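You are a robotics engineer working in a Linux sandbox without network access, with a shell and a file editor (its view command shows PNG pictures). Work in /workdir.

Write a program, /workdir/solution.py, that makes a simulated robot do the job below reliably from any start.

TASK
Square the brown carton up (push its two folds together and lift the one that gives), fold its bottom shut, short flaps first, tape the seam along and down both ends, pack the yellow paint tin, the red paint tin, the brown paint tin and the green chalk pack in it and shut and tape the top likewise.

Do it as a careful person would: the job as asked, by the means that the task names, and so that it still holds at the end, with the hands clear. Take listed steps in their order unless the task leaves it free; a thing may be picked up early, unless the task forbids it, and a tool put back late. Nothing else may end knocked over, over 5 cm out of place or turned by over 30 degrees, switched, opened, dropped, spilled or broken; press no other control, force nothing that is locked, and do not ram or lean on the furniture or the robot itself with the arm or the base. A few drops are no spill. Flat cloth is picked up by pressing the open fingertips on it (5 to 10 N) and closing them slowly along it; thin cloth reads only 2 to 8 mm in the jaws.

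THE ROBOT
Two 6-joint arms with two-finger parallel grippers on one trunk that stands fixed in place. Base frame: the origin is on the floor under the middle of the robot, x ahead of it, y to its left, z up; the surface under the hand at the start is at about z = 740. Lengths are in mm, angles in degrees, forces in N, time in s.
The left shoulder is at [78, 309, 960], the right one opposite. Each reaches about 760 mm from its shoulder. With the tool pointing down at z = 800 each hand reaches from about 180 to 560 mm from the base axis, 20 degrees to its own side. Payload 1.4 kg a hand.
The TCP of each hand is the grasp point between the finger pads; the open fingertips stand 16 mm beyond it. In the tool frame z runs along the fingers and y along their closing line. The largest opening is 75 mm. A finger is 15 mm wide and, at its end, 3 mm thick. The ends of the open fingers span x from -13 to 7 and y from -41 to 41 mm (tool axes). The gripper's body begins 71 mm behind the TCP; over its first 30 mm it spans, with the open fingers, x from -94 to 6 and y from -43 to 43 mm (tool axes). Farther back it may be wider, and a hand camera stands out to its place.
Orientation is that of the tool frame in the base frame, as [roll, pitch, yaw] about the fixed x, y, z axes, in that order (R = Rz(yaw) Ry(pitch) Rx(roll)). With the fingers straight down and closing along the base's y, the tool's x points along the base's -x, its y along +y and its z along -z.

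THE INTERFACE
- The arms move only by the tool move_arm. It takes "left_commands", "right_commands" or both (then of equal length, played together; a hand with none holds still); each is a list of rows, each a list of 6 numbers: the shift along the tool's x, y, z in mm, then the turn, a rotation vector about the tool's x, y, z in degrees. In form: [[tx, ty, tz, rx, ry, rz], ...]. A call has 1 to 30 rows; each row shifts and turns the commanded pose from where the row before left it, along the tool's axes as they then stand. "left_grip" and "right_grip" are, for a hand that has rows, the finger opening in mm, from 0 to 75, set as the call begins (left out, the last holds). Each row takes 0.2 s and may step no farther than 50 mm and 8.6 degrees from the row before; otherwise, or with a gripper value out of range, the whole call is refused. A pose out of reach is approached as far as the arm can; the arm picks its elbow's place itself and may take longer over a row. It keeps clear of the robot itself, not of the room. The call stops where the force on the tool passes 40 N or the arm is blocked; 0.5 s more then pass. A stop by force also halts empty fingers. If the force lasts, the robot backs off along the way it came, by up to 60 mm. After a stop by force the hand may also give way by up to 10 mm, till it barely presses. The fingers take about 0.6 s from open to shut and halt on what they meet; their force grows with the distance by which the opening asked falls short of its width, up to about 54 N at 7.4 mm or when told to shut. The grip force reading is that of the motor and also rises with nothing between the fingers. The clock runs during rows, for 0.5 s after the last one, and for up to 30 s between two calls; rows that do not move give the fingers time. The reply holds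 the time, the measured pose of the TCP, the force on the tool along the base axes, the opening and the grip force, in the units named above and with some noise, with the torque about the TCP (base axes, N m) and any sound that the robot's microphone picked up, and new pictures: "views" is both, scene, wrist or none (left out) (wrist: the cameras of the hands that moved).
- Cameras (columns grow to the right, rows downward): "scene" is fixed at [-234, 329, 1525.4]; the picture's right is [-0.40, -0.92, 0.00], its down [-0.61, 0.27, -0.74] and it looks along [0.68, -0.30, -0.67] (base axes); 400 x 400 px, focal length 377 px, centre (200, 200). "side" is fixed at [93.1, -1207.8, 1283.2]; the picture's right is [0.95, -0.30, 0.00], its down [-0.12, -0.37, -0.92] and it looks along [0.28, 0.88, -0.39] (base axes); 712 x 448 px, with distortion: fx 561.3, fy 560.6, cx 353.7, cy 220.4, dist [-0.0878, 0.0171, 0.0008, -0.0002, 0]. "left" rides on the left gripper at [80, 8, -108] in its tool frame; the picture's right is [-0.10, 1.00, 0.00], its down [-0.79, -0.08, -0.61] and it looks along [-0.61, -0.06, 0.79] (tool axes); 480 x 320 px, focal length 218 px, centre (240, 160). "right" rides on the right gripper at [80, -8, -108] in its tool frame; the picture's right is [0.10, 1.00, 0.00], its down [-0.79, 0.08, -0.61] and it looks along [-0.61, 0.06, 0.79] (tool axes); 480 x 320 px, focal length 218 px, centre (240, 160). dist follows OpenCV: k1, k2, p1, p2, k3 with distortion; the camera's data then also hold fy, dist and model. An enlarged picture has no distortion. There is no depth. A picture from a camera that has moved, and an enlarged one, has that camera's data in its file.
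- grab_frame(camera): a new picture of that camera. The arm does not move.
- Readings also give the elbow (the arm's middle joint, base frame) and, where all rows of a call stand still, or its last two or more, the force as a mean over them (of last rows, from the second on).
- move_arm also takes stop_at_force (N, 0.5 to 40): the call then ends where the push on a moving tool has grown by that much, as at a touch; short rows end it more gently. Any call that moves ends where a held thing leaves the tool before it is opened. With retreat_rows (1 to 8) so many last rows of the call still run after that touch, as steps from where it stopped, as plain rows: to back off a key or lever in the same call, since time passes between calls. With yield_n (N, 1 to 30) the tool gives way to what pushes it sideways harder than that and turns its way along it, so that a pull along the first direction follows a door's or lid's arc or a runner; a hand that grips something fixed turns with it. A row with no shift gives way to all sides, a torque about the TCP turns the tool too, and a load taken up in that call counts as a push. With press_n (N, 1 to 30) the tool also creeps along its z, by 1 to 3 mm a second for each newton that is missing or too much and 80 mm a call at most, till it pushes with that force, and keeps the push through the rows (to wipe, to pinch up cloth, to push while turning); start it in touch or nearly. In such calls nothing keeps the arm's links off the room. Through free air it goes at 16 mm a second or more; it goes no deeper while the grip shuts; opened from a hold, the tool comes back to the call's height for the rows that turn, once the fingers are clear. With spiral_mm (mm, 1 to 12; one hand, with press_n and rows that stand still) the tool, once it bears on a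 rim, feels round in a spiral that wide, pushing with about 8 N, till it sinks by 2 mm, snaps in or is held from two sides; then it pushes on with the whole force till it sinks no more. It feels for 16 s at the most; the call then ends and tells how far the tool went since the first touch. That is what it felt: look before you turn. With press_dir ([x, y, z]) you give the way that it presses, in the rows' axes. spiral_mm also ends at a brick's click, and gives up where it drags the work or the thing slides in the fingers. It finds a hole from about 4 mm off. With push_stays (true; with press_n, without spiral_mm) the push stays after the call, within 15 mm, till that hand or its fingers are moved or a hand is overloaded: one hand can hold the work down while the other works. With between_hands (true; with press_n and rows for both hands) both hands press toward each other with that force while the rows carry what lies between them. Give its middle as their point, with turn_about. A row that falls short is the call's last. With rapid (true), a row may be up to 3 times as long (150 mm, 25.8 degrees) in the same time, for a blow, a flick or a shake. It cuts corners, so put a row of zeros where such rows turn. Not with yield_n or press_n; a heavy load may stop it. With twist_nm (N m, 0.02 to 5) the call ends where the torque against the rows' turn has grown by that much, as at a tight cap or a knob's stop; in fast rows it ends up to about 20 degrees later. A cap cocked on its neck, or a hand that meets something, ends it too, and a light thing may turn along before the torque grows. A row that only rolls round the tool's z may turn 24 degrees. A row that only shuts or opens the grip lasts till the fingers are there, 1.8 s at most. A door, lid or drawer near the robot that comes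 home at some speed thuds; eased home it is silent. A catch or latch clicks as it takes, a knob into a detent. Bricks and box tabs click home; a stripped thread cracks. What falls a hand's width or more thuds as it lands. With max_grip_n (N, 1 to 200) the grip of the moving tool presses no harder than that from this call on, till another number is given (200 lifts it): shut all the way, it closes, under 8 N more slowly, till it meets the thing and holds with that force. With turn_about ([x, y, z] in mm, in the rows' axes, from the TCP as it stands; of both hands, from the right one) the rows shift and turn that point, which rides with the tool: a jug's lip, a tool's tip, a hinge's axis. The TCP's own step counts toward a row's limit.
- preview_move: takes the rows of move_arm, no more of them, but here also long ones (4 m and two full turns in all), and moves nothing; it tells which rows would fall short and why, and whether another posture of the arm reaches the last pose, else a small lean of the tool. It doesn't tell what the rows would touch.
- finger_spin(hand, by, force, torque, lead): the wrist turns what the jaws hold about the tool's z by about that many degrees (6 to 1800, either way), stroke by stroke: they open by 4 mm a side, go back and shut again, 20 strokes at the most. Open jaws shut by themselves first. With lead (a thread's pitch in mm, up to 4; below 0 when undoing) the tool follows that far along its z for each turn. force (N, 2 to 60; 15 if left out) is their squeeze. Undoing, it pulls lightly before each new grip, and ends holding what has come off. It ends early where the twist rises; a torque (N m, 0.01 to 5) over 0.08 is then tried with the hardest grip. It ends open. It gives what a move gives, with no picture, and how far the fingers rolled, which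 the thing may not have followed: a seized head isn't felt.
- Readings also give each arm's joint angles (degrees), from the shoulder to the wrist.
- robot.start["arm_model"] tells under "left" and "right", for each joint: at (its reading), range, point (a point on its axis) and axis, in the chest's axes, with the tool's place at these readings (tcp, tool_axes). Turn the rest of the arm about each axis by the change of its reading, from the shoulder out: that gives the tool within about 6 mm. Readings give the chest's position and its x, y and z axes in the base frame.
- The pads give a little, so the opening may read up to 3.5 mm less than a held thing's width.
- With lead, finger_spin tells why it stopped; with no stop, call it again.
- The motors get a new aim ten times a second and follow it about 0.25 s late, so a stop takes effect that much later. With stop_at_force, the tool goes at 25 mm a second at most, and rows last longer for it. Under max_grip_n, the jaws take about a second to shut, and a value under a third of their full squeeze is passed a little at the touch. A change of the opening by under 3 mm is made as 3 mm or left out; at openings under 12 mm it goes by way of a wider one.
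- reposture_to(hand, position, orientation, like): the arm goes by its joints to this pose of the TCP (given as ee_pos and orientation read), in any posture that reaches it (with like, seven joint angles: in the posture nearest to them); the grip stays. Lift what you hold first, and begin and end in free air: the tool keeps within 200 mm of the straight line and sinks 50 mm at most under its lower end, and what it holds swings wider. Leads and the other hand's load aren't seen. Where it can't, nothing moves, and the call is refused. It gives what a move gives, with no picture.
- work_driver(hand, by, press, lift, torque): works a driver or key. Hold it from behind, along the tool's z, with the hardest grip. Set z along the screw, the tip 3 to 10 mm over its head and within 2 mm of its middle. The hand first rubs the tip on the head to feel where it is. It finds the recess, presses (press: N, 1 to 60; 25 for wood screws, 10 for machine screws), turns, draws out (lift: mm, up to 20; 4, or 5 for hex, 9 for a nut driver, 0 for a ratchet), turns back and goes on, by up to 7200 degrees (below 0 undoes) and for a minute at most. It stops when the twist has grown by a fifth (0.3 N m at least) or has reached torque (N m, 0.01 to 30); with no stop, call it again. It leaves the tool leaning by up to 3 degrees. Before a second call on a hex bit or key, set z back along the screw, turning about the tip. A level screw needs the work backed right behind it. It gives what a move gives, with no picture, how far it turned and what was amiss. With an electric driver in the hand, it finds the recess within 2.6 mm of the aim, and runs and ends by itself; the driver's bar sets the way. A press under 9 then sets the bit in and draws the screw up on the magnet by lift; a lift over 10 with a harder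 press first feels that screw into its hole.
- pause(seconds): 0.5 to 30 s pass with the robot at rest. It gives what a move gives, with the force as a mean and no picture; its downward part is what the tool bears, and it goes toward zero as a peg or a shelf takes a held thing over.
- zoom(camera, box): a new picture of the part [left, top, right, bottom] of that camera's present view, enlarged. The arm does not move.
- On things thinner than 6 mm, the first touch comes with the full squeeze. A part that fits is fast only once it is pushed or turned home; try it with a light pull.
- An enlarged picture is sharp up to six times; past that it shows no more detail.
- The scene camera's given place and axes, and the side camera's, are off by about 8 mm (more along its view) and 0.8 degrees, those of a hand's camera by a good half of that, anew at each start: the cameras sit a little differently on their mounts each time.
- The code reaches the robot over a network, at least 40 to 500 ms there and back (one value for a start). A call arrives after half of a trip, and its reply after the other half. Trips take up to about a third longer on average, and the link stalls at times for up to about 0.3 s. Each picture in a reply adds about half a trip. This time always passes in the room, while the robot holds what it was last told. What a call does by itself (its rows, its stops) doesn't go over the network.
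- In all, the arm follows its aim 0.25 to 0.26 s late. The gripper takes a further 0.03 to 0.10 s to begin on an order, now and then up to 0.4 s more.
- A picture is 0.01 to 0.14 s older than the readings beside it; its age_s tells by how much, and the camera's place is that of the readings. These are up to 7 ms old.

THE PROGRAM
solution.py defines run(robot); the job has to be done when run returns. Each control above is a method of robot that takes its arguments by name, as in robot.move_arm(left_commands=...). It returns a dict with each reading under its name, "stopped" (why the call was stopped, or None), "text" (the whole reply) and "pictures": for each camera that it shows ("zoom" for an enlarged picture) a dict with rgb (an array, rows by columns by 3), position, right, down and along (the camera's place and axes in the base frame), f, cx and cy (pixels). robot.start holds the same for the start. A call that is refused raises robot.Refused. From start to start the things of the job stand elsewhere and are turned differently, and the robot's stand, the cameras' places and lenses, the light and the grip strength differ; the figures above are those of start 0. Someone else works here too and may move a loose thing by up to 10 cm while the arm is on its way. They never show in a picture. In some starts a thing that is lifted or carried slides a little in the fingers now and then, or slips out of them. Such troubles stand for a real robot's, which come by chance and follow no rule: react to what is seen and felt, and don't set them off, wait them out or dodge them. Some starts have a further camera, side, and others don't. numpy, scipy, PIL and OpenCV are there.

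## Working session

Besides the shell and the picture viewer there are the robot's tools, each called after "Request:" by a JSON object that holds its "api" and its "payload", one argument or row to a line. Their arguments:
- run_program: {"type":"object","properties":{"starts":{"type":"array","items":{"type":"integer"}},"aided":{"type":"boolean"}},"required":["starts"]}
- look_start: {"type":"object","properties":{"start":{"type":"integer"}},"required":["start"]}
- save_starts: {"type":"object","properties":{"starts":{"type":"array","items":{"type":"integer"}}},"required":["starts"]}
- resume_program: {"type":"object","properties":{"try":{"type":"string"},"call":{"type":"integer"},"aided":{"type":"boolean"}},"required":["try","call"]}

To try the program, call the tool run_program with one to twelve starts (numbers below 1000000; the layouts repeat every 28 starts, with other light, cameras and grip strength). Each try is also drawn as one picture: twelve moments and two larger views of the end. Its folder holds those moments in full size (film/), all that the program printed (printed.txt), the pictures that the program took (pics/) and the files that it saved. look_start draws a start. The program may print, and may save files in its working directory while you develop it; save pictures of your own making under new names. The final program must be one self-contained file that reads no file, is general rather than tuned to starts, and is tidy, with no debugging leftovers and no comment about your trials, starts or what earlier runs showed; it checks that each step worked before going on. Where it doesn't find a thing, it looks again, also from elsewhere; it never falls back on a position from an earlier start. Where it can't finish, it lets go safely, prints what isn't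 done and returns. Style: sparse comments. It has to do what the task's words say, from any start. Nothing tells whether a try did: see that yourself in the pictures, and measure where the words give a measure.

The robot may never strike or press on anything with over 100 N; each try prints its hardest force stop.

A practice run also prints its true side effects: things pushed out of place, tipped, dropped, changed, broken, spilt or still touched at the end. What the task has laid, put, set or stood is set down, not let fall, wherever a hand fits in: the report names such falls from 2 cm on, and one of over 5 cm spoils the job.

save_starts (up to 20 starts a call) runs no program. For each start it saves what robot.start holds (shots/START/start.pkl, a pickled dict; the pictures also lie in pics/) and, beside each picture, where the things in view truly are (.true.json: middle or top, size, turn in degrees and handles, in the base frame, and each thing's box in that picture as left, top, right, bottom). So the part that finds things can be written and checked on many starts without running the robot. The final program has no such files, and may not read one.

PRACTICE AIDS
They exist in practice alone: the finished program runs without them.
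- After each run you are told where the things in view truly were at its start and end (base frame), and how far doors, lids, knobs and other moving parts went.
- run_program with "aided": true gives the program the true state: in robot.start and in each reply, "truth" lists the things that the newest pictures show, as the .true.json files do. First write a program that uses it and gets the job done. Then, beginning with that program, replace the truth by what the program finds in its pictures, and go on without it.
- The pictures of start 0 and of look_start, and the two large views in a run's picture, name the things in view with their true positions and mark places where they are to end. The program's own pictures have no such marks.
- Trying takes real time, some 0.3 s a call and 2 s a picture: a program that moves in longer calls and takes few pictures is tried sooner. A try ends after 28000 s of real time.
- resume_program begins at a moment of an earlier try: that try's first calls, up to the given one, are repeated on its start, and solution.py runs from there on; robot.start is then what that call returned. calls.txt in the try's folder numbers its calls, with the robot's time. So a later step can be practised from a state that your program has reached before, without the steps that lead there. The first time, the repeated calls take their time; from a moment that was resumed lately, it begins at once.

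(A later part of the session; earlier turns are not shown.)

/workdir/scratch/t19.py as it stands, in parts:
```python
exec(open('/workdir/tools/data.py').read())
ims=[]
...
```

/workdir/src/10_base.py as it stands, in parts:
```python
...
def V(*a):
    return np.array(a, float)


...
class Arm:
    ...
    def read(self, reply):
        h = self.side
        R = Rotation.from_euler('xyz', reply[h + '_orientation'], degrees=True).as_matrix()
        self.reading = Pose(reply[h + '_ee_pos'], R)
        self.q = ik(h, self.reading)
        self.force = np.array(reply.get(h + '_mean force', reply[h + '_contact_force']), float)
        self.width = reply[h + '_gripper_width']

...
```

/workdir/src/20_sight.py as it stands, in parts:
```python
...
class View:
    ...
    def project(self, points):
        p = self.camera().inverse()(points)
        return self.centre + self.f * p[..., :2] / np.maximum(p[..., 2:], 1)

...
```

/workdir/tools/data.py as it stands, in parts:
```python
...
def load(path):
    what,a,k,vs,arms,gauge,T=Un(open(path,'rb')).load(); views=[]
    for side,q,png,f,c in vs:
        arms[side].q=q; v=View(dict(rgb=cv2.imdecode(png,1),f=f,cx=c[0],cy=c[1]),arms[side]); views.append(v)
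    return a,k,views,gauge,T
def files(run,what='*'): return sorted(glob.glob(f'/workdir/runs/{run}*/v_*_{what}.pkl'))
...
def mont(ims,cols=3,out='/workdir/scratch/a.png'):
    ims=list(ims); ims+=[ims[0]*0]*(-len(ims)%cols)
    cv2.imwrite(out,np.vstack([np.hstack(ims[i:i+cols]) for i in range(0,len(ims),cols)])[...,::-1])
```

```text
truly, at the end (base frame, mm): brown carton middle [529.0, 61.0, 792.0], turned -28.0 degrees; yellow paint tin middle [515.0, -56.0, 766.0], turned -37.0 degrees; brown carton inside top [496.0, -2.0, 748.0], turned -28.0 degrees; red paint tin middle [480.0, 53.0, 766.0], turned -13.0 degrees; brown paint tin middle [553.0, 14.0, 766.0], turned -163.0 degrees; green chalk pack middle [452.0, -16.0, 760.0], turned -118.0 degrees; red tape gun middle [435.0, -430.0, 769.0], turned 26.0 degrees; brown carton left top flap middle [441.0, 28.0, 839.0], turned to 90.0 degrees (shut 90.0, open 0.0)
truly, parts that move: brown carton back bottom flap turns from 90 (shut) to 0 (open) degrees: 0 at the start, -20 to 90.3 on the way, 90 at the end; brown carton right bottom flap turns from 90 (shut) to 0 (open) degrees: -0 at the start, -0 to 135.7 on the way, 89.7 at the end; brown carton front bottom flap turns from 90 (shut) to 0 (open) degrees: 0 at the start, -1.3 to 90.4 on the way, 90 at the end; brown carton left bottom flap turns from 90 (shut) to 0 (open) degrees: 0 at the start, 0 to 151.6 on the way, 89.7 at the end; brown carton back wall turns from 90 (shut) to 0 (open) degrees: 178 at the start, 45 to 178 on the way, 92.8 at the end; brown carton right wall turns from 90 (shut) to 0 (open) degrees: 2 at the start, 2 to 135 on the way, 87.2 at the end; brown carton left wall turns from 90 (shut) to 0 (open) degrees: 2 at the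 start, 2 to 135 on the way, 87.2 at the end; brown carton back top flap turns from 90 (shut) to 0 (open) degrees: 0 at the start, -1 to 90.4 on the way, 90 at the end
done 1069

start 62: the program ran to its end; ended at 2096 s after 1049 calls; force stops 0; side effects: none; picture: runs/115_start62/film.png
truly, at the start (base frame, mm): brown carton middle [420.0, -60.0, 742.0], turned -90.0 degrees; yellow paint tin middle [457.0, 199.0, 759.0], turned 2.0 degrees; brown carton inside top [375.0, -60.0, 813.0], turned -90.0 degrees; red paint tin middle [604.0, 130.0, 759.0], turned -175.0 degrees; brown paint tin middle [474.0, 302.0, 759.0], turned -159.0 degrees; green chalk pack middle [342.0, 296.0, 753.0], turned -70.0 degrees; brown carton left bottom flap middle [338.0, -30.0, 748.0], turned to 0.0 degrees (shut 90.0, open 0.0); brown carton front bottom flap middle [334.0, -60.0, 742.0], turned to 0.0 degrees (shut 90.0, open 0.0); brown carton back bottom flap middle [334.0, -200.0, 751.0], turned to 0.0 degrees (shut 90.0, open 0.0); brown carton left wall middle [420.0, -30.0, 748.0], turned to 2.0 degrees (shut 90.0, open 0.0); brown carton back wall middle [420.0, -200.0, 751.0], turned to 178.0 degrees (shut 90.0, open 0.0); brown carton left top flap middle [502.0, -30.0, 748.0], turned to 0.0 degrees (shut 90.0, open 0.0); brown carton front top flap middle [506.0, -60.0, 742.0], turned to 0.0 degrees (shut 90.0, open 0.0); brown carton back top flap middle [506.0, -200.0, 751.0], turned to 0.0 degrees (shut 90.0, open 0.0)
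truly, at the end (base frame, mm): brown carton middle [436.0, 65.0, 792.0], turned -42.0 degrees; yellow paint tin middle [537.0, 129.0, 764.0], turned 162.0 degrees; brown carton inside top [387.0, 12.0, 748.0], turned -42.0 degrees; red paint tin middle [466.0, 440.0, 759.0], turned -157.0 degrees; brown paint tin middle [473.0, 304.0, 759.0], turned -159.0 degrees; green chalk pack middle [342.0, 296.0, 753.0], turned -70.0 degrees; red tape gun middle [373.0, -586.0, 769.0], turned 45.0 degrees; brown carton left top flap middle [314.0, 79.0, 875.0], turned to -0.0 degrees (shut 90.0, open 0.0); brown carton front top flap middle [436.0, 65.0, 879.0], turned to 0.6 degrees (shut 90.0, open 0.0); brown carton back top flap middle [344.0, -45.0, 879.0], turned to 0.5 degrees (shut 90.0, open 0.0); brown carton left wall middle [314.0, 79.0, 793.0], turned to 87.2 degrees (shut 90.0, open 0.0); brown carton right top flap middle [465.0, -58.0, 875.0], turned to -0.0 degrees (shut 90.0, open 0.0); brown carton back wall middle [344.0, -45.0, 793.0], turned to 92.8 degrees (shut 90.0, open 0.0)
truly, parts that move: brown carton left bottom flap turns from 90 (shut) to 0 (open) degrees: 0 at the start, 0 to 136.1 on the way, 89.7 at the end; brown carton front bottom flap turns from 90 (shut) to 0 (open) degrees: 0 at the start, -2.2 to 90.3 on the way, 90 at the end; brown carton back bottom flap turns from 90 (shut) to 0 (open) degrees: 0 at the start, -20.2 to 90.3 on the way, 89.9 at the end; brown carton left wall turns from 90 (shut) to 0 (open) degrees: 2 at the start, 2 to 135 on the way, 87.2 at the end; brown carton back wall turns from 90 (shut) to 0 (open) degrees: 178 at the start, 45 to 178 on the way, 92.8 at the end; brown carton left top flap turns from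 90 (shut) to 0 (open) degrees: 0 at the start, 0 to 0 on the way, -0 at the end; brown carton front top flap turns from 90 (shut) to 0 (open) degrees: 0 at the start, 0 to 3.5 on the way, 0.6 at the end; brown carton back top flap turns from 90 (shut) to 0 (open) degrees: 0 at the start, -1.4 to 3.8 on the way, 0.5 at the end
FAILED 7 pack the yellow paint tin 1049 Trouble('the yellow paint tin can not be picked up')

start 64: the program ran to its end; ended at 2112 s after 1078 calls; force stops 0; side effects: none; picture: runs/115_start64/film.png
truly, at the start (base frame, mm): brown carton middle [432.0, -101.0, 742.0], turned -107.0 degrees; yellow paint tin middle [497.0, 205.0, 759.0], turned 14.0 degrees; brown carton inside top [389.0, -89.0, 813.0], turned -107.0 degrees; red paint tin middle [591.0, 226.0, 759.0], turned -89.0 degrees; brown paint tin middle [416.0, 64.0, 759.0], turned -45.0 degrees; green chalk pack middle [330.0, 215.0, 753.0], turned 101.0 degrees; brown carton left bottom flap middle [361.0, -49.0, 748.0], turned to 0.0 degrees (shut 90.0, open 0.0); brown carton front bottom flap middle [349.0, -77.0, 742.0], turned to 0.0 degrees (shut 90.0, open 0.0); brown carton back bottom flap middle [309.0, -211.0, 751.0], turned to 0.0 degrees (shut 90.0, open 0.0); brown carton left wall middle [440.0, -73.0, 748.0], turned to 2.0 degrees (shut 90.0, open 0.0); brown carton right bottom flap middle [304.0, -241.0, 744.0], turned to -0.0 degrees (shut 90.0, open 0.0); brown carton back wall middle [391.0, -236.0, 751.0], turned to 178.0 degrees (shut 90.0, open 0.0); brown carton left top flap middle [519.0, -96.0, 748.0], turned to 0.0 degrees (shut 90.0, open 0.0); brown carton front top flap middle [514.0, -126.0, 742.0], turned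 to 0.0 degrees (shut 90.0, open 0.0); brown carton back top flap middle [474.0, -260.0, 751.0], turned to 0.0 degrees (shut 90.0, open 0.0)
truly, at the end (base frame, mm): brown carton middle [517.0, 96.0, 792.0], turned -26.0 degrees; yellow paint tin middle [506.0, -18.0, 766.0], turned 61.0 degrees; brown carton inside top [485.0, 32.0, 748.0], turned -26.0 degrees; red paint tin middle [471.0, 82.0, 766.0], turned -167.0 degrees; brown paint tin middle [540.0, 53.0, 766.0], turned -126.0 degrees; green chalk pack middle [440.0, 19.0, 760.0], turned 64.0 degrees; red tape gun middle [467.0, -460.0, 769.0], turned -9.0 degrees; brown carton left top flap middle [429.0, 61.0, 839.0], turned to 89.8 degrees (shut 90.0, open 0.0); brown carton left wall middle [397.0, 75.0, 792.0], turned to 87.2 degrees (shut 90.0, open 0.0); brown carton front top flap middle [501.0, 64.0, 843.0], turned to 90.1 degrees (shut 90.0, open 0.0)
truly, parts that move: brown carton left bottom flap turns from 90 (shut) to 0 (open) degrees: 0 at the start, 0 to 136.8 on the way, 89.7 at the end; brown carton front bottom flap turns from 90 (shut) to 0 (open) degrees: 0 at the start, -1.4 to 90.4 on the way, 90 at the end; brown carton back bottom flap turns from 90 (shut) to 0 (open) degrees: 0 at the start, -18 to 90.3 on the way, 90 at the end; brown carton left wall turns from 90 (shut) to 0 (open) degrees: 2 at the start, 2 to 135 on the way, 87.2 at the end; brown carton right bottom flap turns from 90 (shut) to 0 (open) degrees: -0 at the start, -0 to 136.9 on the way, 89.7 at the end; brown carton back wall turns from 90 (shut) to 0 (open) degrees: 178 at the start, 45 to 178 on the way, 92.8 at the end; brown carton left top flap turns from 90 (shut) to 0 (open) degrees: 0 at the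 start, 0 to 137.8 on the way, 89.8 at the end; brown carton front top flap turns from 90 (shut) to 0 (open) degrees: 0 at the start, -0.5 to 90.1 on the way, 90.1 at the end
done 1078

start 66: the program ran to its end; ended at 2189 s after 1135 calls; force stops 0; side effects: none; picture: runs/115_start66/film.png
truly, at the start (base frame, mm): brown carton middle [520.0, -110.0, 742.0], turned -90.0 degrees; yellow paint tin middle [596.0, 237.0, 759.0], turned 115.0 degrees; brown carton inside top [475.0, -110.0, 813.0], turned -90.0 degrees; red paint tin middle [499.0, 28.0, 759.0], turned -18.0 degrees; brown paint tin middle [413.0, 65.0, 759.0], turned -165.0 degrees; green chalk pack middle [389.0, 174.0, 753.0], turned -36.0 degrees; brown carton left bottom flap middle [438.0, -80.0, 748.0], turned to 0.0 degrees (shut 90.0, open 0.0); brown carton front bottom flap middle [434.0, -110.0, 742.0], turned to 0.0 degrees (shut 90.0, open 0.0); brown carton back bottom flap middle [434.0, -250.0, 751.0], turned to 0.0 degrees (shut 90.0, open 0.0); brown carton left wall middle [520.0, -80.0, 748.0], turned to 2.0 degrees (shut 90.0, open 0.0); brown carton back wall middle [520.0, -250.0, 751.0], turned to 178.0 degrees (shut 90.0, open 0.0); brown carton right wall middle [520.0, -280.0, 744.0], turned to 2.0 degrees (shut 90.0, open 0.0); brown carton left top flap middle [602.0, -80.0, 748.0], turned to 0.0 degrees (shut 90.0, open 0.0); brown carton front top flap middle [606.0, -110.0, 742.0], turned to 0.0 degrees (shut 90.0, open 0.0)
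truly, at the end (base frame, mm): brown carton middle [546.0, 34.0, 792.0], turned -29.0 degrees; yellow paint tin middle [529.0, -83.0, 766.0], turned -146.0 degrees; red paint tin middle [499.0, 23.0, 766.0], turned -107.0 degrees; brown paint tin middle [565.0, -17.0, 766.0], turned 111.0 degrees; green chalk pack middle [467.0, -40.0, 760.0], turned -119.0 degrees; red tape gun middle [559.0, -504.0, 769.0], turned 10.0 degrees; brown carton back wall middle [482.0, -95.0, 792.0], turned to 92.8 degrees (shut 90.0, open 0.0); brown carton back top flap middle [499.0, -63.0, 843.0], turned to 90.1 degrees (shut 90.0, open 0.0)
truly, parts that move: brown carton left bottom flap turns from 90 (shut) to 0 (open) degrees: 0 at the start, 0 to 137 on the way, 89.7 at the end; brown carton front bottom flap turns from 90 (shut) to 0 (open) degrees: 0 at the start, -0.6 to 90.4 on the way, 90 at the end; brown carton back bottom flap turns from 90 (shut) to 0 (open) degrees: 0 at the start, -20.1 to 90.3 on the way, 90 at the end; brown carton left wall turns from 90 (shut) to 0 (open) degrees: 2 at the start, 2 to 135 on the way, 87.2 at the end; brown carton back wall turns from 90 (shut) to 0 (open) degrees: 178 at the start, 45 to 178 on the way, 92.8 at the end; brown carton right wall turns from 90 (shut) to 0 (open) degrees: 2 at the start, 2 to 135 on the way, 87.2 at the end; brown carton left top flap turns from 90 (shut) to 0 (open) degrees: 0 at the start, 0 to 137.8 on the way, 89.9 at the end; brown carton front top flap turns from 90 (shut) to 0 (open) degrees: 0 at the start, -0.5 to 90.3 on the way, 90.2 at the end
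done 1135

start 67: the program ran to its end; ended at 2431 s after 1097 calls; force stops 0; side effects: none; picture: runs/115_start67/film.png
truly, at the start (base frame, mm): brown carton middle [361.0, -160.0, 742.0], turned -95.0 degrees; yellow paint tin middle [477.0, 31.0, 759.0], turned 102.0 degrees; brown carton inside top [316.0, -156.0, 813.0], turned -95.0 degrees; red paint tin middle [423.0, 111.0, 759.0], turned -177.0 degrees; brown paint tin middle [326.0, 27.0, 759.0], turned -120.0 degrees; green chalk pack middle [522.0, 198.0, 753.0], turned 24.0 degrees; brown carton back wall middle [348.0, -300.0, 751.0], turned to 178.0 degrees (shut 90.0, open 0.0); brown carton back bottom flap middle [262.0, -292.0, 751.0], turned to 0.0 degrees (shut 90.0, open 0.0); brown carton left wall middle [363.0, -130.0, 748.0], turned to 2.0 degrees (shut 90.0, open 0.0); brown carton front bottom flap middle [275.0, -153.0, 742.0], turned to 0.0 degrees (shut 90.0, open 0.0); brown carton left bottom flap middle [281.0, -123.0, 748.0], turned to 0.0 degrees (shut 90.0, open 0.0); brown carton right wall middle [346.0, -330.0, 744.0], turned to 2.0 degrees (shut 90.0, open 0.0); brown carton right bottom flap middle [264.0, -323.0, 744.0], turned to -0.0 degrees (shut 90.0, open 0.0); brown carton back top flap middle [434.0, -307.0, 751.0], turned to 0.0 degrees (shut 90.0, open 0.0); brown carton front top flap middle [447.0, -168.0, 742.0], turned to 0.0 degrees (shut 90.0, open 0.0); brown carton left top flap middle [445.0, -138.0, 748.0], turned to 0.0 degrees (shut 90.0, open 0.0)
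truly, at the end (base frame, mm): brown carton middle [508.0, 26.0, 792.0], turned -35.0 degrees; yellow paint tin middle [478.0, -88.0, 766.0], turned -171.0 degrees; brown carton inside top [466.0, -32.0, 748.0], turned -35.0 degrees; red paint tin middle [462.0, 18.0, 766.0], turned 77.0 degrees; brown paint tin middle [524.0, -23.0, 766.0], turned -160.0 degrees; green chalk pack middle [422.0, -40.0, 760.0], turned 54.0 degrees; red tape gun middle [479.0, -542.0, 769.0], turned 15.0 degrees; brown carton back wall middle [430.0, -95.0, 792.0], turned to 92.8 degrees (shut 90.0, open 0.0); brown carton back top flap middle [451.0, -65.0, 843.0], turned to 90.1 degrees (shut 90.0, open 0.0)
truly, parts that move: brown carton back wall turns from 90 (shut) to 0 (open) degrees: 178 at the start, 45 to 178 on the way, 92.8 at the end; brown carton back bottom flap turns from 90 (shut) to 0 (open) degrees: 0 at the start, -20.1 to 90.3 on the way, 90 at the end; brown carton left wall turns from 90 (shut) to 0 (open) degrees: 2 at the start, 2 to 135 on the way, 87.2 at the end; brown carton front bottom flap turns from 90 (shut) to 0 (open) degrees: 0 at the start, -1.4 to 90.4 on the way, 90 at the end; brown carton left bottom flap turns from 90 (shut) to 0 (open) degrees: 0 at the start, 0 to 153.1 on the way, 89.7 at the end; brown carton right wall turns from 90 (shut) to 0 (open) degrees: 2 at the start, 2 to 135 on the way, 87.2 at the end; brown carton right bottom flap turns from 90 (shut) to 0 (open) degrees: -0 at the start, -0 to 135.8 on the way, 89.7 at the end; brown carton back top flap turns from 90 (shut) to 0 (open) degrees: 0 at the start, -1.2 to 90.3 on the way, 90.1 at the end
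done 1097

start 68: the program ran to its end; ended at 2186 s after 1151 calls; force stops 0; side effects: none; picture: runs/115_start68/film.png
truly, at the start (base frame, mm): brown carton middle [392.0, -131.0, 742.0], turned -75.0 degrees; yellow paint tin middle [470.0, 42.0, 759.0], turned -58.0 degrees; brown carton inside top [348.0, -143.0, 813.0], turned -75.0 degrees; red paint tin middle [591.0, 39.0, 759.0], turned -122.0 degrees; brown paint tin middle [303.0, 66.0, 759.0], turned -123.0 degrees; green chalk pack middle [304.0, 265.0, 753.0], turned -140.0 degrees; brown carton left bottom flap middle [304.0, -123.0, 748.0], turned to 0.0 degrees (shut 90.0, open 0.0); brown carton front bottom flap middle [308.0, -153.0, 742.0], turned to 0.0 degrees (shut 90.0, open 0.0); brown carton left wall middle [384.0, -102.0, 748.0], turned to 2.0 degrees (shut 90.0, open 0.0); brown carton left top flap middle [464.0, -81.0, 748.0], turned to 0.0 degrees (shut 90.0, open 0.0); brown carton front top flap middle [475.0, -110.0, 742.0], turned to 0.0 degrees (shut 90.0, open 0.0); brown carton back bottom flap middle [343.0, -288.0, 751.0], turned to 0.0 degrees (shut 90.0, open 0.0); brown carton back wall middle [427.0, -267.0, 751.0], turned to 178.0 degrees (shut 90.0, open 0.0); brown carton right bottom flap middle [355.0, -317.0, 744.0], turned to -0.0 degrees (shut 90.0, open 0.0); brown carton right wall middle [435.0, -296.0, 744.0], turned to 2.0 degrees (shut 90.0, open 0.0); brown carton back top flap middle [510.0, -245.0, 751.0], turned to 0.0 degrees (shut 90.0, open 0.0)
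truly, at the end (base frame, mm): brown carton middle [544.0, 35.0, 792.0], turned -29.0 degrees; yellow paint tin middle [526.0, -85.0, 766.0], turned 37.0 degrees; brown carton inside top [510.0, -28.0, 748.0], turned -29.0 degrees; red paint tin middle [498.0, 22.0, 766.0], turned 175.0 degrees; brown paint tin middle [567.0, -13.0, 766.0], turned -156.0 degrees; green chalk pack middle [468.0, -39.0, 760.0], turned -119.0 degrees; red tape gun middle [454.0, -537.0, 769.0], turned -8.0 degrees; brown carton back wall middle [481.0, -94.0, 792.0], turned to 92.8 degrees (shut 90.0, open 0.0); brown carton back top flap middle [498.0, -63.0, 843.0], turned to 90.0 degrees (shut 90.0, open 0.0)
truly, parts that move: brown carton left bottom flap turns from 90 (shut) to 0 (open) degrees: 0 at the start, 0 to 138.5 on the way, 89.7 at the end; brown carton front bottom flap turns from 90 (shut) to 0 (open) degrees: 0 at the start, -0.7 to 90.4 on the way, 90 at the end; brown carton left wall turns from 90 (shut) to 0 (open) degrees: 2 at the start, 2 to 135 on the way, 87.2 at the end; brown carton left top flap turns from 90 (shut) to 0 (open) degrees: 0 at the start, 0 to 137.9 on the way, 90 at the end; brown carton front top flap turns from 90 (shut) to 0 (open) degrees: 0 at the start, -0.3 to 90.3 on the way, 90.3 at the end; brown carton back bottom flap turns from 90 (shut) to 0 (open) degrees: 0 at the start, -19.5 to 90.3 on the way, 90 at the end; brown carton back wall turns from 90 (shut) to 0 (open) degrees: 178 at the start, 45 to 178 on the way, 92.8 at the end; brown carton right bottom flap turns from 90 (shut) to 0 (open) degrees: -0 at the start, -0 to 135.5 on the way, 89.7 at the end
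done 1151
```

```bash
cd /workdir; for d in runs/115_*; do echo "## $d"; grep -E "TROUBLE|STOP|FAILED|missed|AGAIN|LIMIT|NEAR|SHORT|ANCHOR" $d/log.txt | cut -c1-150 | head -14; done
```

```text
## runs/115_start48
181 SHORT 181 (right hand out of reach, approached as far as the arm can) (row 2 (row 2: the arm would meet the robot's body; short by 8.0 mm and 1.0 
187 ANCHOR left False [ 2.6  1.5 -0.9] [ 0.2  0.4 -0.2]
189 ANCHOR right False [ 3.5 -0.8  0. ] [-0.2 -0.4 -0.2]
238 SHORT 238 (right hand out of reach, approached as far as the arm can) (row 10 (row 10: the arm would meet the robot's body; short by 2.0 mm and 5.
238 TRAVEL AGAIN right [ 36.1  11.1 -12.8  10.8  36.9 -15.8]
239 SHORT 239 (right hand out of reach, approached as far as the arm can) (row 1 (row 1: the arm would meet the robot's body; short by 3.0 mm and 5.0 
239 TRAVEL AGAIN right [ 36.1  11.1 -12.8  10.8  36.9 -15.8]
249 ANCHOR right False [ 0.3 -0.7 -2.7] [ 0.7  0.1 -0.4]
## runs/115_start56
239 SHORT 239 (right hand out of reach, approached as far as the arm can) (row 21 (row 21: the arm would meet the robot's body; short by 5.0 mm and 5.
239 TRAVEL AGAIN right [11.3 -0.8 -3.4 -0.8 14.2 -5.5]
240 SHORT 240 (right hand out of reach, approached as far as the arm can) (row 1 (row 1: the arm would meet the robot's body; short by 12.0 mm and 8.0
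240 TRAVEL AGAIN right [11.3 -0.8 -3.4 -0.8 14.2 -5.5]
241 SHORT 241 (right hand out of reach, approached as far as the arm can) (row 1 (row 1: the arm would meet the robot's body; short by 22.0 mm and 3.0
241 TRAVEL AGAIN right [-60.6   6.2  17.5 -44.2 -35.9 -40.9]
242 SHORT 242 (right hand out of reach, approached as far as the arm can) (row 1 (row 1: the arm would meet the robot's body; short by 23.0 mm and 3.0
242 TRAVEL AGAIN right [-60.6   6.2  17.5 -44.3 -35.9 -40.8]
255 ANCHOR right False [ 0.1 -2.6 -4.7] [0.  1.  0.4]
715 TRAVEL AGAIN left [ 0.5 -0.2 -2.1 -7.4 -0.6  2.6]
716 TRAVEL AGAIN left [-0.2  3.7  2.7  3.7  0.4 -1.5]
716 TROUBLE Trouble('the arm does not get where it is sent') turn_over carry travel
721 ANCHOR left False [ 1.8 -0.2 -4.5] [-0.2  0.7  0.1]
781 missed yellow 38.20
## runs/115_start57
315 TROUBLE Trouble('the flap does not stay folded') fold_short_flaps fold
## runs/115_start58
## runs/115_start60
## runs/115_start61
## runs/115_start62
77 STOP stopped in row 5 (left hand): the held thing left the tool; the commanded pose is now the measured one
77 TROUBLE Trouble('the arm was stopped (stopped in row 5 (left hand): the held thing left the tool; the commanded pose is now the measured one)') mak
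101 missed yellow 58.70
115 missed yellow 58.30
131 missed yellow 58.10
147 missed yellow 57.60
160 missed yellow 58.10
164 TROUBLE Trouble('the yellow paint tin can not be picked up') make_room clear_table park pick
685 missed yellow 58.00
701 missed yellow 38.80
716 missed yellow 38.10
728 missed yellow 37.70
744 missed yellow 37.70
760 missed yellow 37.70
## runs/115_start64
## runs/115_start66
1002 STOP stopped in row 8 (right hand): the held thing left the tool; the commanded pose is now the measured one
1002 missed gun 0.00
## runs/115_start67
227 SHORT 227 (right hand out of reach, approached as far as the arm can) (row 6 (row 6: the arm would meet the robot's body; short by 3.0 mm and 3.0 
227 TRAVEL AGAIN right [ 44.1  14.  -15.8  13.5  46.3 -22.8]
228 SHORT 228 (right hand out of reach, approached as far as the arm can) (row 1 (row 1: the arm would meet the robot's body; short by 5.0 mm and 6.0 
228 TRAVEL AGAIN right [ 44.   14.  -15.8  13.5  46.3 -22.8]
238 ANCHOR right False [-1.5 -0.8 -3.6] [ 0.4  0.6 -0.3]
## runs/115_start68
1118 TROUBLE Trouble('the tape gun is not at its place') return_gun
## runs/115_start87
238   LIMIT left [ -6.8  22.   51.   30.   84.   49.  -61. ]
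239   LIMIT left [ -2.1  22.   50.   35.   81.   49.  -61. ]
```

```bash
cd /workdir; awk '/== 13/{f=1} f' runs/115_start56/log.txt | grep -v " roll " | cut -c1-200 | head -70
```

```text
1246 == 13 tape the top t2392 real 4517 cpu 74
1246 station taping_room [ 445 -180  -34] -5.95 -460.85
1246 drag [ 478.1 -268.2  -71.6] [413.1 -80.  -56. ] (0 103.50) ((55 210) (35 150)) [14.8  5.2]
1254 lags [ 2.3 -0.1] [-6.6  2.2] [0. 0.]
1255 lags [ 2.3 -0.1] [-3.3  1.1] [-1.8  0.5]
1256 lags [ 2.3 -0.1] [0.5 1. ] [-2.9  0.7]
1267 look [416 -78 -56.0 r0 s92 U41,77,42,81 L90,90,90,90] 0.93 | true [412.7 -77.9 792.5] y-55.8 t90 s88 kt=40 ft=40 lt=88 rt=88
1267 station taping_room [ 445 -180  -34] -5.81 -56.99
1267 drag [415.6 -78.2 -56. ] [ 445. -180.  -34.] (-90 73.50) ((35 120) (45 225)) [ 8.3 14.1]
1276 lags [-1.4 -0.9] [ 5.5 -2. ] [0. 0.]
1277 lags [-1.4 -0.9] [ 5.2 -2. ] [ 1.4 -0.2]
1278 lags [-1.4 -0.9] [ 3.7 -2.1] [ 2.7 -0.4]
1289 look [446 -178 -32.7 r0 s91 U41,79,44,81 L90,90,90,90] 0.83 | true [ 443.2 -178.8  792.5] y-32.8 t90 s88 kt=40 ft=40 lt=88 rt=88
1289 station taping_room [ 445 -180  -34] -5.75 -6.18
1291 close gun [ 397.1 -587.1   45.6  741.3] [ 396.9 -587.7   45.5  740.2] 0.77 0.94 true [ 401.  -585.1  769. ] 44.00 0
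1293 close gun [ 396.9 -587.7   45.5  740.2] [ 399.2 -583.6   46.1  740.7] 0.86 0.87 true [ 401.  -585.1  769. ] 44.00 0
1302 grip [ 3.8  2.6 -6.3  0. ] 1.00
1311 grip [0.  0.3 0.  0.2] 1.00
1368 STOP stopped in row 4 (left hand): the arm was blocked; the commanded pose is now the measured one
1385 close gun [ 399.2 -583.6   46.1  740.7] [ 398.8 -584.3   46.7  740.4] 0.84 0.95 true [ 403.4 -582.8  769. ] 45.00 0
1393 look [443 -178 -32.3 r0 s91 U90,90,90,90 L90,90,90,90] 0.86 | true [ 443.2 -178.3  792. ] y-32.8 t90 s88
1393 station taping_room [ 445 -180  -34] -5.72 -6.05
1395 close gun [ 398.8 -584.3   46.7  740.4] [ 399.  -584.7   46.6  739.9] 0.77 0.92 true [ 403.4 -582.8  769. ] 45.00 0
1397 close gun [ 399.  -584.7   46.6  739.9] [ 400.1 -581.7   47.3  739. ] 0.87 0.89 true [ 403.4 -582.8  769. ] 45.00 0
1406 grip [ 5.8  3.4 -2.2  0. ] 1.00
1409 TRAVEL AGAIN right [-1.5 -4.6  2.5 -5.5 -2.1  4.2]
1410 TRAVEL AGAIN right [ 0.7 -1.3  0.2 -3.7 -1.7 -0.2]
1410 TROUBLE Trouble('the arm does not get where it is sent') tape run_tape travel
1415 TRAVEL AGAIN right [  1.9   5.  -12.    2.7  -5.5  -0.7]
1427 close gun [ 400.1 -581.7   47.3  739. ] [ 400.4 -581.6   48.   741.1] 0.87 0.95 true [ 404.8 -580.4  769. ] 46.00 0
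1429 ANCHOR right False [ 1.  -0.2 -1.1] [ 0.6  0.4 -0.2]
1435 look [444 -178 -32.3 r0 s91 U90,90,90,90 L90,90,90,90] 0.90 | true [ 443.2 -178.3  792. ] y-32.8 t90 s88
1435 station taping_room [ 445 -180  -34] -5.77 -5.91
1437 close gun [ 400.4 -581.6   48.   741.1] [ 400.6 -582.    47.9  740.3] 0.65 0.91 true [ 404.8 -580.4  769. ] 46.00 0
1439 close gun [ 400.6 -582.    47.9  740.3] [ 402.1 -578.6   48.6  739.7] 0.77 0.89 true [ 404.8 -580.4  769. ] 46.00 0
1445 grip [ 0.5  2.5  1.7 -0. ] 1.00
1454 grip [0.1 0.4 0.  0.3] 0.91
1508 STOP stopped in row 4 (left hand): the arm was blocked; the commanded pose is now the measured one
1525 close gun [ 402.1 -578.6   48.6  739.7] [ 403.1 -581.3   49.   740.7] 0.84 0.95 true [ 407.2 -580.   769. ] 47.00 0
1535 look [444 -178 -32.2 r0 s91 U90,90,90,90 L90,90,90,90] 0.87 | true [ 443.2 -178.3  792. ] y-32.8 t90 s88
1535 station taping_room [ 445 -180  -34] -5.76 -5.96
1537 close gun [ 403.1 -581.3   49.   740.7] [ 403.3 -581.9   49.1  739.7] 0.76 0.94 true [ 407.2 -580.   769. ] 47.00 0
1539 close gun [ 403.3 -581.9   49.1  739.7] [ 404.4 -579.5   49.3  740.2] 0.78 0.92 true [ 407.2 -580.   769. ] 47.00 0
1548 grip [ 5.7  2.6 -3.4  0. ] 1.00
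1551 TRAVEL AGAIN right [-1.2 -4.1  2.  -4.2 -1.8  3.4]
1552 TRAVEL AGAIN right [ 0.5 -1.1 -1.2 -2.6 -1.8 -0.7]
1552 TROUBLE Trouble('the arm does not get where it is sent') tape run_tape travel
1557 TRAVEL AGAIN right [  1.7   4.7 -10.9   1.6  -5.4  -0.8]
1569 close gun [ 404.4 -579.5   49.3  740.2] [ 404.1 -579.1   50.1  741.4] 0.87 0.95 true [ 408.6 -577.7  769. ] 48.00 0
1570 SHORT 1570 (right hand out of reach, approached as far as the arm can) (row 19 (row 19: joint 4 at its end (1 is at the shoulder); short by 12.0 mm and 5.0 degrees))
1570 TRAVEL AGAIN right [-15.   22.9 -21.    2.9  -6.9  32.5]
1572 ANCHOR right False [-1.8  0.3  0.6] [ 0.   0.2 -0.1]
1572 FAILED (, line 1919, in do , line 1783, in tape , line 1796, in run_tape , line 417, in travel) Trouble('the arm does not get where it is sent')
```

```bash
cd /workdir; grep -E "yellow|survey" runs/115_start62/log.txt | cut -c1-220 | head -50
```

```text
39 survey leaflet[ 790. -148.  -90.] gun[ 483.7 -438.6   11.   740.1] yellow[453.2 199.8  -0.  737. ] red[598.9 131.6   0.  736.6] brown[469.5 303.2  -0.  737.5] green[338.7 297.1 -70.  740.3] leaflet [5.9 1.1] gun [0.8 
67 close yellow [453.2 199.8  -0.  737. ] [450.3 200.7  -0.  739.2] 0.84 0.78 true [452.3 200.1 759. ] 2.00 0
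69 close yellow [450.3 200.7  -0.  739.2] [451.  200.8  -0.  738.9] 0.57 0.83 true [452.3 200.1 759. ] 2.00 0
89 close yellow [451.  200.8  -0.  738.9] None 0.00 0.00 true [535.3 256.  765. ] 24.00 88
94 close yellow [529.6 254.6  -0.  740. ] [531.6 253.6  -0.  739.4] 0.70 0.43 true [535.3 256.  765. ] 24.00 88
96 close yellow [531.6 253.6  -0.  739.4] [535.3 254.6  -0.  740.4] 0.67 0.41 true [535.3 256.  765. ] 24.00 88
101 missed yellow 58.70
107 close yellow [530.  251.   -0.  739.9] [531.6 252.    0.  739.9] 0.73 0.42 true [534.3 253.  765. ] 32.00 88
109 close yellow [531.6 252.    0.  739.9] [533.8 251.2   0.  739. ] 0.64 0.39 true [534.3 253.  765. ] 32.00 88
115 missed yellow 58.30
121 close yellow [540.7 254.9   0.  739.8] [541.1 256.4   0.  739.9] 0.71 0.35 true [543.3 258.  765. ] -126.00 88
123 close yellow [541.1 256.4   0.  739.9] [542.1 258.1   0.  739.8] 0.60 0.35 true [543.3 258.  765. ] -126.00 88
131 missed yellow 58.10
137 close yellow [548.4 262.6   0.  739.9] [546.2 260.9   0.  739.6] 0.68 0.50 true [551.3 264.  765. ] -137.00 88
139 close yellow [546.2 260.9   0.  739.6] [549.2 261.4   0.  740.4] 0.66 0.35 true [551.3 264.  765. ] -137.00 88
147 missed yellow 57.60
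153 close yellow [559.6 266.9  -0.  739.6] [555.5 266.8  -0.  739.3] 0.76 0.38 true [561.3 270.  765. ] -139.00 88
155 close yellow [555.5 266.8  -0.  739.3] [563.3 268.1  -0.  738.9] 0.60 0.40 true [561.3 270.  765. ] -139.00 88
160 missed yellow 58.10
164 TROUBLE Trouble('the yellow paint tin can not be picked up') make_room clear_table park pick
656 == 7 pack the yellow paint tin t1451 real 2613 cpu 27
678 close yellow [560.  267.2  -0.  739.7] [555.3 265.6  -0.  739.8] 0.74 0.39 true [559.7 269.2 765. ] -139.00 88
680 close yellow [555.3 265.6  -0.  739.8] [559.1 267.3  -0.  740.6] 0.56 0.39 true [559.7 269.2 765. ] -139.00 88
685 missed yellow 58.00
691 close yellow [560.5 264.9   0.  739.9] [557.8 262.    0.  739.5] 0.73 0.42 true [561.7 267.2 764. ] -140.00 88
693 close yellow [557.8 262.    0.  739.5] [562.5 257.8   0.  739. ] 0.62 0.37 true [561.7 267.2 764. ] -140.00 88
701 missed yellow 38.80
707 close yellow [547.8 254.2  -0.  739.7] [544.2 248.8  -0.  741.5] 0.86 0.44 true [550.7 259.2 765. ] -177.00 88
709 close yellow [544.2 248.8  -0.  741.5] [545.4 249.6  -0.  740.4] 0.74 0.44 true [550.7 259.2 765. ] -177.00 88
716 missed yellow 38.10
722 close yellow [544.9 244.3  -0.  740.4] [542.1 241.2  -0.  741.2] 0.84 0.44 true [549.7 250.2 764. ] 178.00 88
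724 close yellow [542.1 241.2  -0.  741.2] [542.  242.4  -0.  741.3] 0.74 0.42 true [549.7 250.2 764. ] 178.00 88
728 missed yellow 37.70
734 close yellow [545.  238.6  -0.  739.6] [541.1 236.7  -0.  741.1] 0.84 0.53 true [548.6 244.2 764. ] 176.00 88
736 close yellow [541.1 236.7  -0.  741.1] [545.  237.4  -0.  739.6] 0.78 0.37 true [548.6 244.2 764. ] 176.00 88
744 missed yellow 37.70
750 close yellow [545.2 233.1  -0.  739.7] [540.6 230.5   0.  740.8] 0.81 0.44 true [548.6 237.2 764. ] 174.00 88
752 close yellow [540.6 230.5   0.  740.8] [543.4 230.6  -0.  739.8] 0.82 0.39 true [548.6 237.2 764. ] 174.00 88
760 missed yellow 37.70
764 TROUBLE Trouble('the yellow paint tin can not be picked up') pack set_in park pick
776 close yellow [543.7 225.5   0.  740.4] [543.  224.4   0.  740. ] 0.87 0.41 true [548.6 231.2 764. ] 174.00 88
778 close yellow [543.  224.4   0.  740. ] [542.6 224.6  -0.  740.1] 0.80 0.38 true [548.6 231.2 764. ] 174.00 88
786 missed yellow 38.10
792 close yellow [544.3 218.8   0.  739.5] [542.7 217.6  -0.  739.7] 0.87 0.41 true [547.6 225.2 764. ] 174.00 88
794 close yellow [542.7 217.6  -0.  739.7] [542.6 217.7  -0.  740. ] 0.78 0.37 true [547.6 225.2 764. ] 174.00 88
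802 missed yellow 37.70
808 close yellow [543.  216.2   0.  740.1] [541.9 212.6  -0.  739.7] 0.80 0.46 true [547.6 219.2 764. ] 172.00 88
810 close yellow [541.9 212.6  -0.  739.7] [541.1 213.   -0.  740.1] 0.75 0.36 true [547.6 219.2 764. ] 172.00 88
815 missed yellow 38.10
821 close yellow [543.3 208.5   0.  739.5] [541.3 206.5  -0.  739.6] 0.85 0.50 true [546.6 213.2 764. ] 172.00 88
```

```bash
cd /workdir; grep -h "left the tool" runs/11[1235]_*/log.txt | grep -v TROUBLE | cut -c1-60 | wc -l; for d in runs/11[1235]_*; do grep -A1 -E "STOP.*left the tool" $d/log.txt | cut -c1-48 | paste - - | sed "s|^|$d |"; done | grep -v "^.*--$" | cut -c1-150; awk '$1>=1360 && $1<=1372' runs/115_start56/trace.txt | cut -c1-160; grep -E "survey|calibrate" runs/115_start56/log.txt runs/113_start28/log.txt | cut -c1-330; awk '$1>=1360 && $1<=1372' runs/115_start56/log.txt | cut -c1-160
```

```text
16
runs/111_start31 435 STOP stopped in row 8 (right hand): the held	435 missed gun 0.00
runs/111_start42 92 STOP stopped in row 5 (left hand): the held t	92 TROUBLE Trouble('the arm was stopped (stopped
runs/111_start49 1136 STOP stopped in row 7 (right hand): the hel	1136 missed gun 0.00
runs/112_start46 1007 STOP stopped in row 7 (right hand): the hel	1007 missed gun 0.00
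runs/112_start65 720 STOP stopped in row 6 (left hand): the held 	720 missed brown 0.00
runs/113_start36 76 STOP stopped in row 7 (left hand): the held t	76 TROUBLE Trouble('the arm was stopped (stopped
runs/113_start38 127 STOP stopped in row 6 (left hand): the held 	127 TROUBLE Trouble('the arm was stopped (stoppe
runs/113_start38 --	808 STOP stopped in row 7 (left hand): the held 
runs/113_start38 857 STOP stopped in row 7 (left hand): the held 	857 missed green 0.00
runs/113_start48 146 STOP stopped in row 7 (left hand): the held 	146 TROUBLE Trouble('the arm was stopped (stoppe
runs/113_start63 95 STOP stopped in row 7 (left hand): the held t	95 missed red 0.00
runs/113_start63 --	757 STOP stopped in row 6 (left hand): the held 
runs/113_start63 1038 STOP stopped in row 6 (right hand): the hel	1038 missed gun 0.00
runs/113_start63 --	1159 STOP stopped in row 6 (right hand): the hel
runs/113_start63 1159 missed gun 0.00	
runs/115_start62 77 STOP stopped in row 5 (left hand): the held t	77 TROUBLE Trouble('the arm was stopped (stopped
runs/115_start66 1002 STOP stopped in row 8 (right hand): the hel	1002 missed gun 0.00
1360 l tip [ 464.3 -129.1  835.7] err [ -6.4   5.2 -12.8] rot [2.2 1.4 0.1] F [  0.   0. -18.] [-0.3 -0.1 15.5] w 0.0
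1361 r tip [264.4 -53.1 984. ] err [ 0.9 -0.1 -0.1] rot [-0.3  0.2  0.3] F [-0.4  0.2 -7. ] [3.8 1.5 2.9] w 21.9
1362 r tip [253.8 -46.1 980.5] err [-1.4  0.9 -3.8] rot [0.  1.  0.9] F [-0.4  0.3 -1.5] [ 0.2 -2.7 -1.8] w 21.9
1363 r tip [246.5 -44.  976.7] err [-1.  -1.8 -6.1] rot [-0.9  0.9  0.6] F [ 0.4 -0.2 -1.4] [-1.  -2.4 -5.4] w 21.9
1364 r tip [245.5 -42.8 974.9] err [ 2.9 -6.2 -2. ] rot [-0.9  0.2 -0.5] F [ 1.1 -0.7 -0.7] [ 1.  -1.7 -0.2] w 21.9
1365 r tip [245.3 -37.6 971. ] err [ 3.8 -5.1  2.5] rot [-0.2 -0.2 -0.6] F [ 1.2 -0.8 -0.3] [-0.1 -0.3 -0.7] w 21.9
1366 r tip [243.3 -33.7 962.1] err [ 1.9 -1.2  5.5] rot [ 0.7 -0.4 -0. ] F [ 1.3 -0.8 -0.6] [ 0.4  0.5 -0.2] w 21.9
1367 r tip [239.3 -37.1 955.8] err [ 0.6 -2.9 -0.8] rot [-0.4  0.3  0.5] F [ 1.3 -0.8 -1. ] [ 2.3  1.3 -8.5] w 21.9
1368 l tip [ 465.1 -132.3  846.2] err [0. 0. 0.] rot [0. 0. 0.] F [0. 0. 0.] [-5.5  3.4  0.1] w 0.0
1368 r tip [237.1 -37.5 939.8] err [0. 0. 0.] rot [0. 0. 0.] F [0. 0. 0.] [-0.9 -0.5 -2.1] w 21.9
1369 l tip [ 464.5 -130.8  844.5] err [-0.7  1.5 -1.7] rot [0.7 0.3 0.2] F [0. 0. 0.] [-5.8  3.3  0.3] w 0.0
1369 r tip [241.7 -38.  954.4] err [ 4.6 -0.6 14.6] rot [ 1.2 -2.9 -0.9] F [0. 0. 0.] [-2.9 -0.1 -4. ] w 21.9
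1370 l tip [ 464.4 -133.8  848.6] err [-0.7 -1.6  2.4] rot [-0.6  0.2 -0.3] F [0. 0. 0.] [-5.1  3.2  1.4] w 12.0
1371 l tip [ 468.  -101.9  888.9] err [ -0.3  -0.2 -12.9] rot [1.4 1.3 0.2] F [0. 0. 0.] [ 5.6 -3.  -2. ] w 12.0
1372 l tip [ 301.8  398.1 1032.8] err [-0.9 -1.9  8.5] rot [1.7 0.8 0.5] F [0. 0. 0.] [ 0.  -1.2  1.1] w 75.0
runs/115_start56/log.txt:39 calibrate [ 368.5 -266.9 -109.1] 0.98 true [ 367.4 -273.4] -110.42 [-1.  -0.3  0.3  4.2 -0.9 -0.5] [ 1.1 -0.2 -0.5 -3.2 -0.5  4.2]
runs/115_start56/log.txt:39 survey leaflet[ 657. -191.  -72.] gun[ 502.4 -580.    -8.3  739.9] yellow[363.8  24.4  -0.  738.4] red[360.6 198.5  -0.  740.4] brown[463.2  96.2   0.  739.5] green[272.8 110.7  64.2 741.4] leaflet [-0.6  6.9] gun [2.1 3.1] yellow [ 1.4 -0. ] red [1.2 0.1] brown [1.4 0.5] green [ 1.3 -0.7] table [ 170
runs/115_start56/log.txt:255 calibrate [ 359.5 -244.8 -101.6] 0.97 true [ 359.5 -249.7] -102.78 [-0.9  0.   0.2  4.1 -0.8 -0.6] [ 0.6 -0.6  0.2 -3.7 -0.5  3.4]
runs/113_start28/log.txt:42 calibrate [ 368.9 -267.8 -109.4] 0.97 true [ 367.4 -273.4] -110.42 [-0.9 -0.3  0.8  3.7 -0.9 -0.6] [ 0.9  0.  -0.5 -3.3 -0.5  4.3]
runs/113_start28/log.txt:42 survey leaflet[ 662. -196.  -74.] gun[ 501.5 -582.1   -8.4  740. ] yellow[365.1  25.5  -0.  737.5] red[362.8 197.8  -0.  740.3] brown[465.6  94.4  -0.  738.7] green[274.  112.3  62.4 743.9] leaflet [3.7 3.9] gun [2.1 2.4] yellow [1.  1.9] red [1.  0.2] brown [ 1.8 -0.1] green [0.6 1.4] table [ 170. -8
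runs/113_start28/log.txt:245 calibrate [ 370.7 -155.2  -96.1] 0.98 true [ 373.4 -159.5] -96.91 [-0.7 -0.2  0.2  4.1 -1.  -0.4] [ 0.9 -0.7  0.4 -3.6 -0.4  4.3]
1361 roll [90.  55.7  7. ] [ 0.9 -0.1 -1.   0.5] [-2.  -1.3 -0.6] rip
1362 roll [95.  58.   1.5] [-4.4 -5.7  0.2  0.5] [-2.  -0.8 -0.7] 
1363 roll [105.   58.    1.5] [-4.7 -5.4 -4.2  0.2] [-2.  -0.9 -0.7] 
1364 roll [115.   58.    1.5] [ 4.1 -5.5 -5.6 -0.2] [-2.   1.2 -0.7] 
1365 roll [125.   58.    1.5] [ 6.2 -5.5  0.2  0.1] [-2.   4.  -0.7] 
1366 roll [137.   58.    1.5] [ 5.3 -2.1  5.7  0.6] [-2.   3.9 -0.7] 
1367 roll [137.   58.    1.5] [-0.9 -2.  -1.   1. ] [-3.3  1.  -0.7] 
1368 STOP stopped in row 4 (left hand): the arm was blocked; the commanded pose is now the measured one
1368 TROUBLE Trouble('the arm was stopped (stopped in row 4 (left hand): the arm was blocked; the commanded pose is now the measured one)') tape run_tape roll m
```

```bash
cd /workdir; cat tools/data.py | head -40; ls runs/115_start62/pics | sed -n 1,60p | grep png | tr '\n' ' '; awk '$1>=70 && $1<=80' runs/115_start62/trace.txt | cut -c1-160
```

```text
import pickle,glob,sys,time
exec(compile(''.join(open(f'/workdir/src/{f}.py').read() for f in ('10_base','20_sight','30_poses','40_job','50_steps')),'all.py','exec'))
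np.set_printoptions(precision=1,suppress=True,linewidth=200)
class Un(pickle.Unpickler):
    def find_class(s,mod,name): return globals()[name] if name in ('Pose','Block','Arm','Carton','View') else super().find_class(mod,name)
def load(path):
    what,a,k,vs,arms,gauge,T=Un(open(path,'rb')).load(); views=[]
    for side,q,png,f,c in vs:
        arms[side].q=q; v=View(dict(rgb=cv2.imdecode(png,1),f=f,cx=c[0],cy=c[1]),arms[side]); views.append(v)
    return a,k,views,gauge,T
def files(run,what='*'): return sorted(glob.glob(f'/workdir/runs/{run}*/v_*_{what}.pkl'))
def paint(v,parts,colour,reach=3,scale=1):
    im=cv2.resize(np.uint8(v.rgb*(0.6+0.4*v.shown[...,None])),None,fx=scale,fy=scale)
    if parts is not None:
        for p in v.outline(parts)[3]: cv2.circle(im,np.int32(p*scale).tolist(),1,(0,0,255),-1)
        for p in v.edges(parts,colour,reach)[3]: cv2.circle(im,np.int32(p*scale).tolist(),1,(255,0,255),-1)
    return im
def mont(ims,cols=3,out='/workdir/scratch/a.png'):
    ims=list(ims); ims+=[ims[0]*0]*(-len(ims)%cols)
    cv2.imwrite(out,np.vstack([np.hstack(ims[i:i+cols]) for i in range(0,len(ims),cols)])[...,::-1])
000_left.png 000_right.png 000_scene.png 000_side.png 005_left.png 007_left.png 010_left.png 014_right.png 016_right.png 019_right.png 023_left.png 025_left.png 028_left.png 031_left.png 033_left.png 038_right.png 040_right.png 044_right.png 046_right.png 050_right.png 055_right.png 057_right.png 082_right.png 086_left.png 089_left.png 1003_left.png 1005_left.png 1007_left.png 1019_left.png 1021_left.png 70 l tip [445.8 198.  770.6] err [-2.5 -3.5 -0. ] rot [-0.   0.4 -0.1] F [0. 0. 0.] [-4.7  2.2  1.9] w 75.0
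71 l tip [451.  203.7 771.9] err [2.7 2.2 1.3] rot [-0.  -0.2  0.2] F [0. 0. 0.] [ 1.1 -0.6  0.5] w 75.0
72 l tip [449.2 201.8 770.2] err [ 1.   0.2 -0.4] rot [-0.  -0.2 -0. ] F [0. 0. 0.] [1.9 1.6 1.4] w 75.0
73 l tip [448.9 201.9 770. ] err [ 0.6  0.3 -0.6] rot [-0.  -0.1 -0. ] F [0. 0. 0.] [-1.4  1.2 -0.4] w 75.0
74 l tip [450.2 200.6 755.3] err [-2.8  0.3 -2.1] rot [ 0.1  0.2 -0. ] F [0. 0. 0.] [-5.   3.   1.9] w 75.0
75 l tip [452.2 199.9 755.4] err [-0.7 -0.4 -2.1] rot [ 0.1  0.2 -0.1] F [0. 0. 0.] [-2.8  1.   0.9] w 48.6
76 l tip [449.  200.8 798.7] err [-3.9  0.4 -6.7] rot [ 0.5  1.  -0.1] F [0. 0. 0.] [-0.3  0.6 -3.4] w 48.6
77 l tip [525.6 318.6 929.4] err [0. 0. 0.] rot [0. 0. 0.] F [0. 0. 0.] [-0.2 -0.4  0.6] w 0.0
78 l tip [525.6 318.6 929.4] err [0. 0. 0.] rot [0. 0. 0.] F [0. 0. 0.] [ 0.2  0.4 -0.2] w 0.0
78 r tip [ 306.1 -396.1 1023.4] err [1.3 1.2 0.1] rot [-0.1 -0.1  0.3] F [0. 0. 0.] [-0.2 -1.4  0.7] w 75.0
79 l tip [525.6 318.2 929.4] err [-0.  -0.4 -0. ] rot [ 0.   0.  -0.1] F [0. 0. 0.] [0.2 0.4 0.2] w 12.1
80 l tip [ 302.4  401.6 1022.7] err [-0.4  1.6 -1.5] rot [-0.   0.1  0.3] F [0. 0. 0.] [ 0.2 -0.2 -2.3] w 75.0
```

```bash
cd /workdir; cat > scratch/t20.py <<'EOF'
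exec(open('/workdir/tools/data.py').read())
ims=[]
fs=[f for f in files('115_start62','close')]
for f in fs:
    a,k,views,gauge,T=load(f)
    if a[0]!='yellow': continue
    t=T['yellow paint tin']; v=views[0]
    p=v.project(gauge(V(*t['centre']))); x,y=np.clip(np.int32(p),(70,70),(410,250))
    im=cv2.resize(np.uint8(v.rgb)[y-70:y+70,x-70:x+70],None,fx=1.8,fy=1.8); cv2.putText(im,f[-14:-10],(3,15),0,0.5,(255,0,0)); ims.append(im)
    if len(ims)in(1,5): print(t)
mont(ims[:10]+ims[14:64:5],5)
EOF
python3 scratch/t20.py
```

```text
{'name': 'yellow paint tin', 'centre': [457.0, 199.0, 759.0], 'size': [50.0, 50.0, 38.0], 'yaw': 2.0, 'tilt': 0, 'foot_top_z': [740.0, 778.0]}
{'name': 'yellow paint tin', 'centre': [540.0, 255.0, 765.0], 'size': [50.0, 50.0, 38.0], 'yaw': 24.0, 'tilt': 88, 'foot_top_z': [736.0, 794.0]}
```

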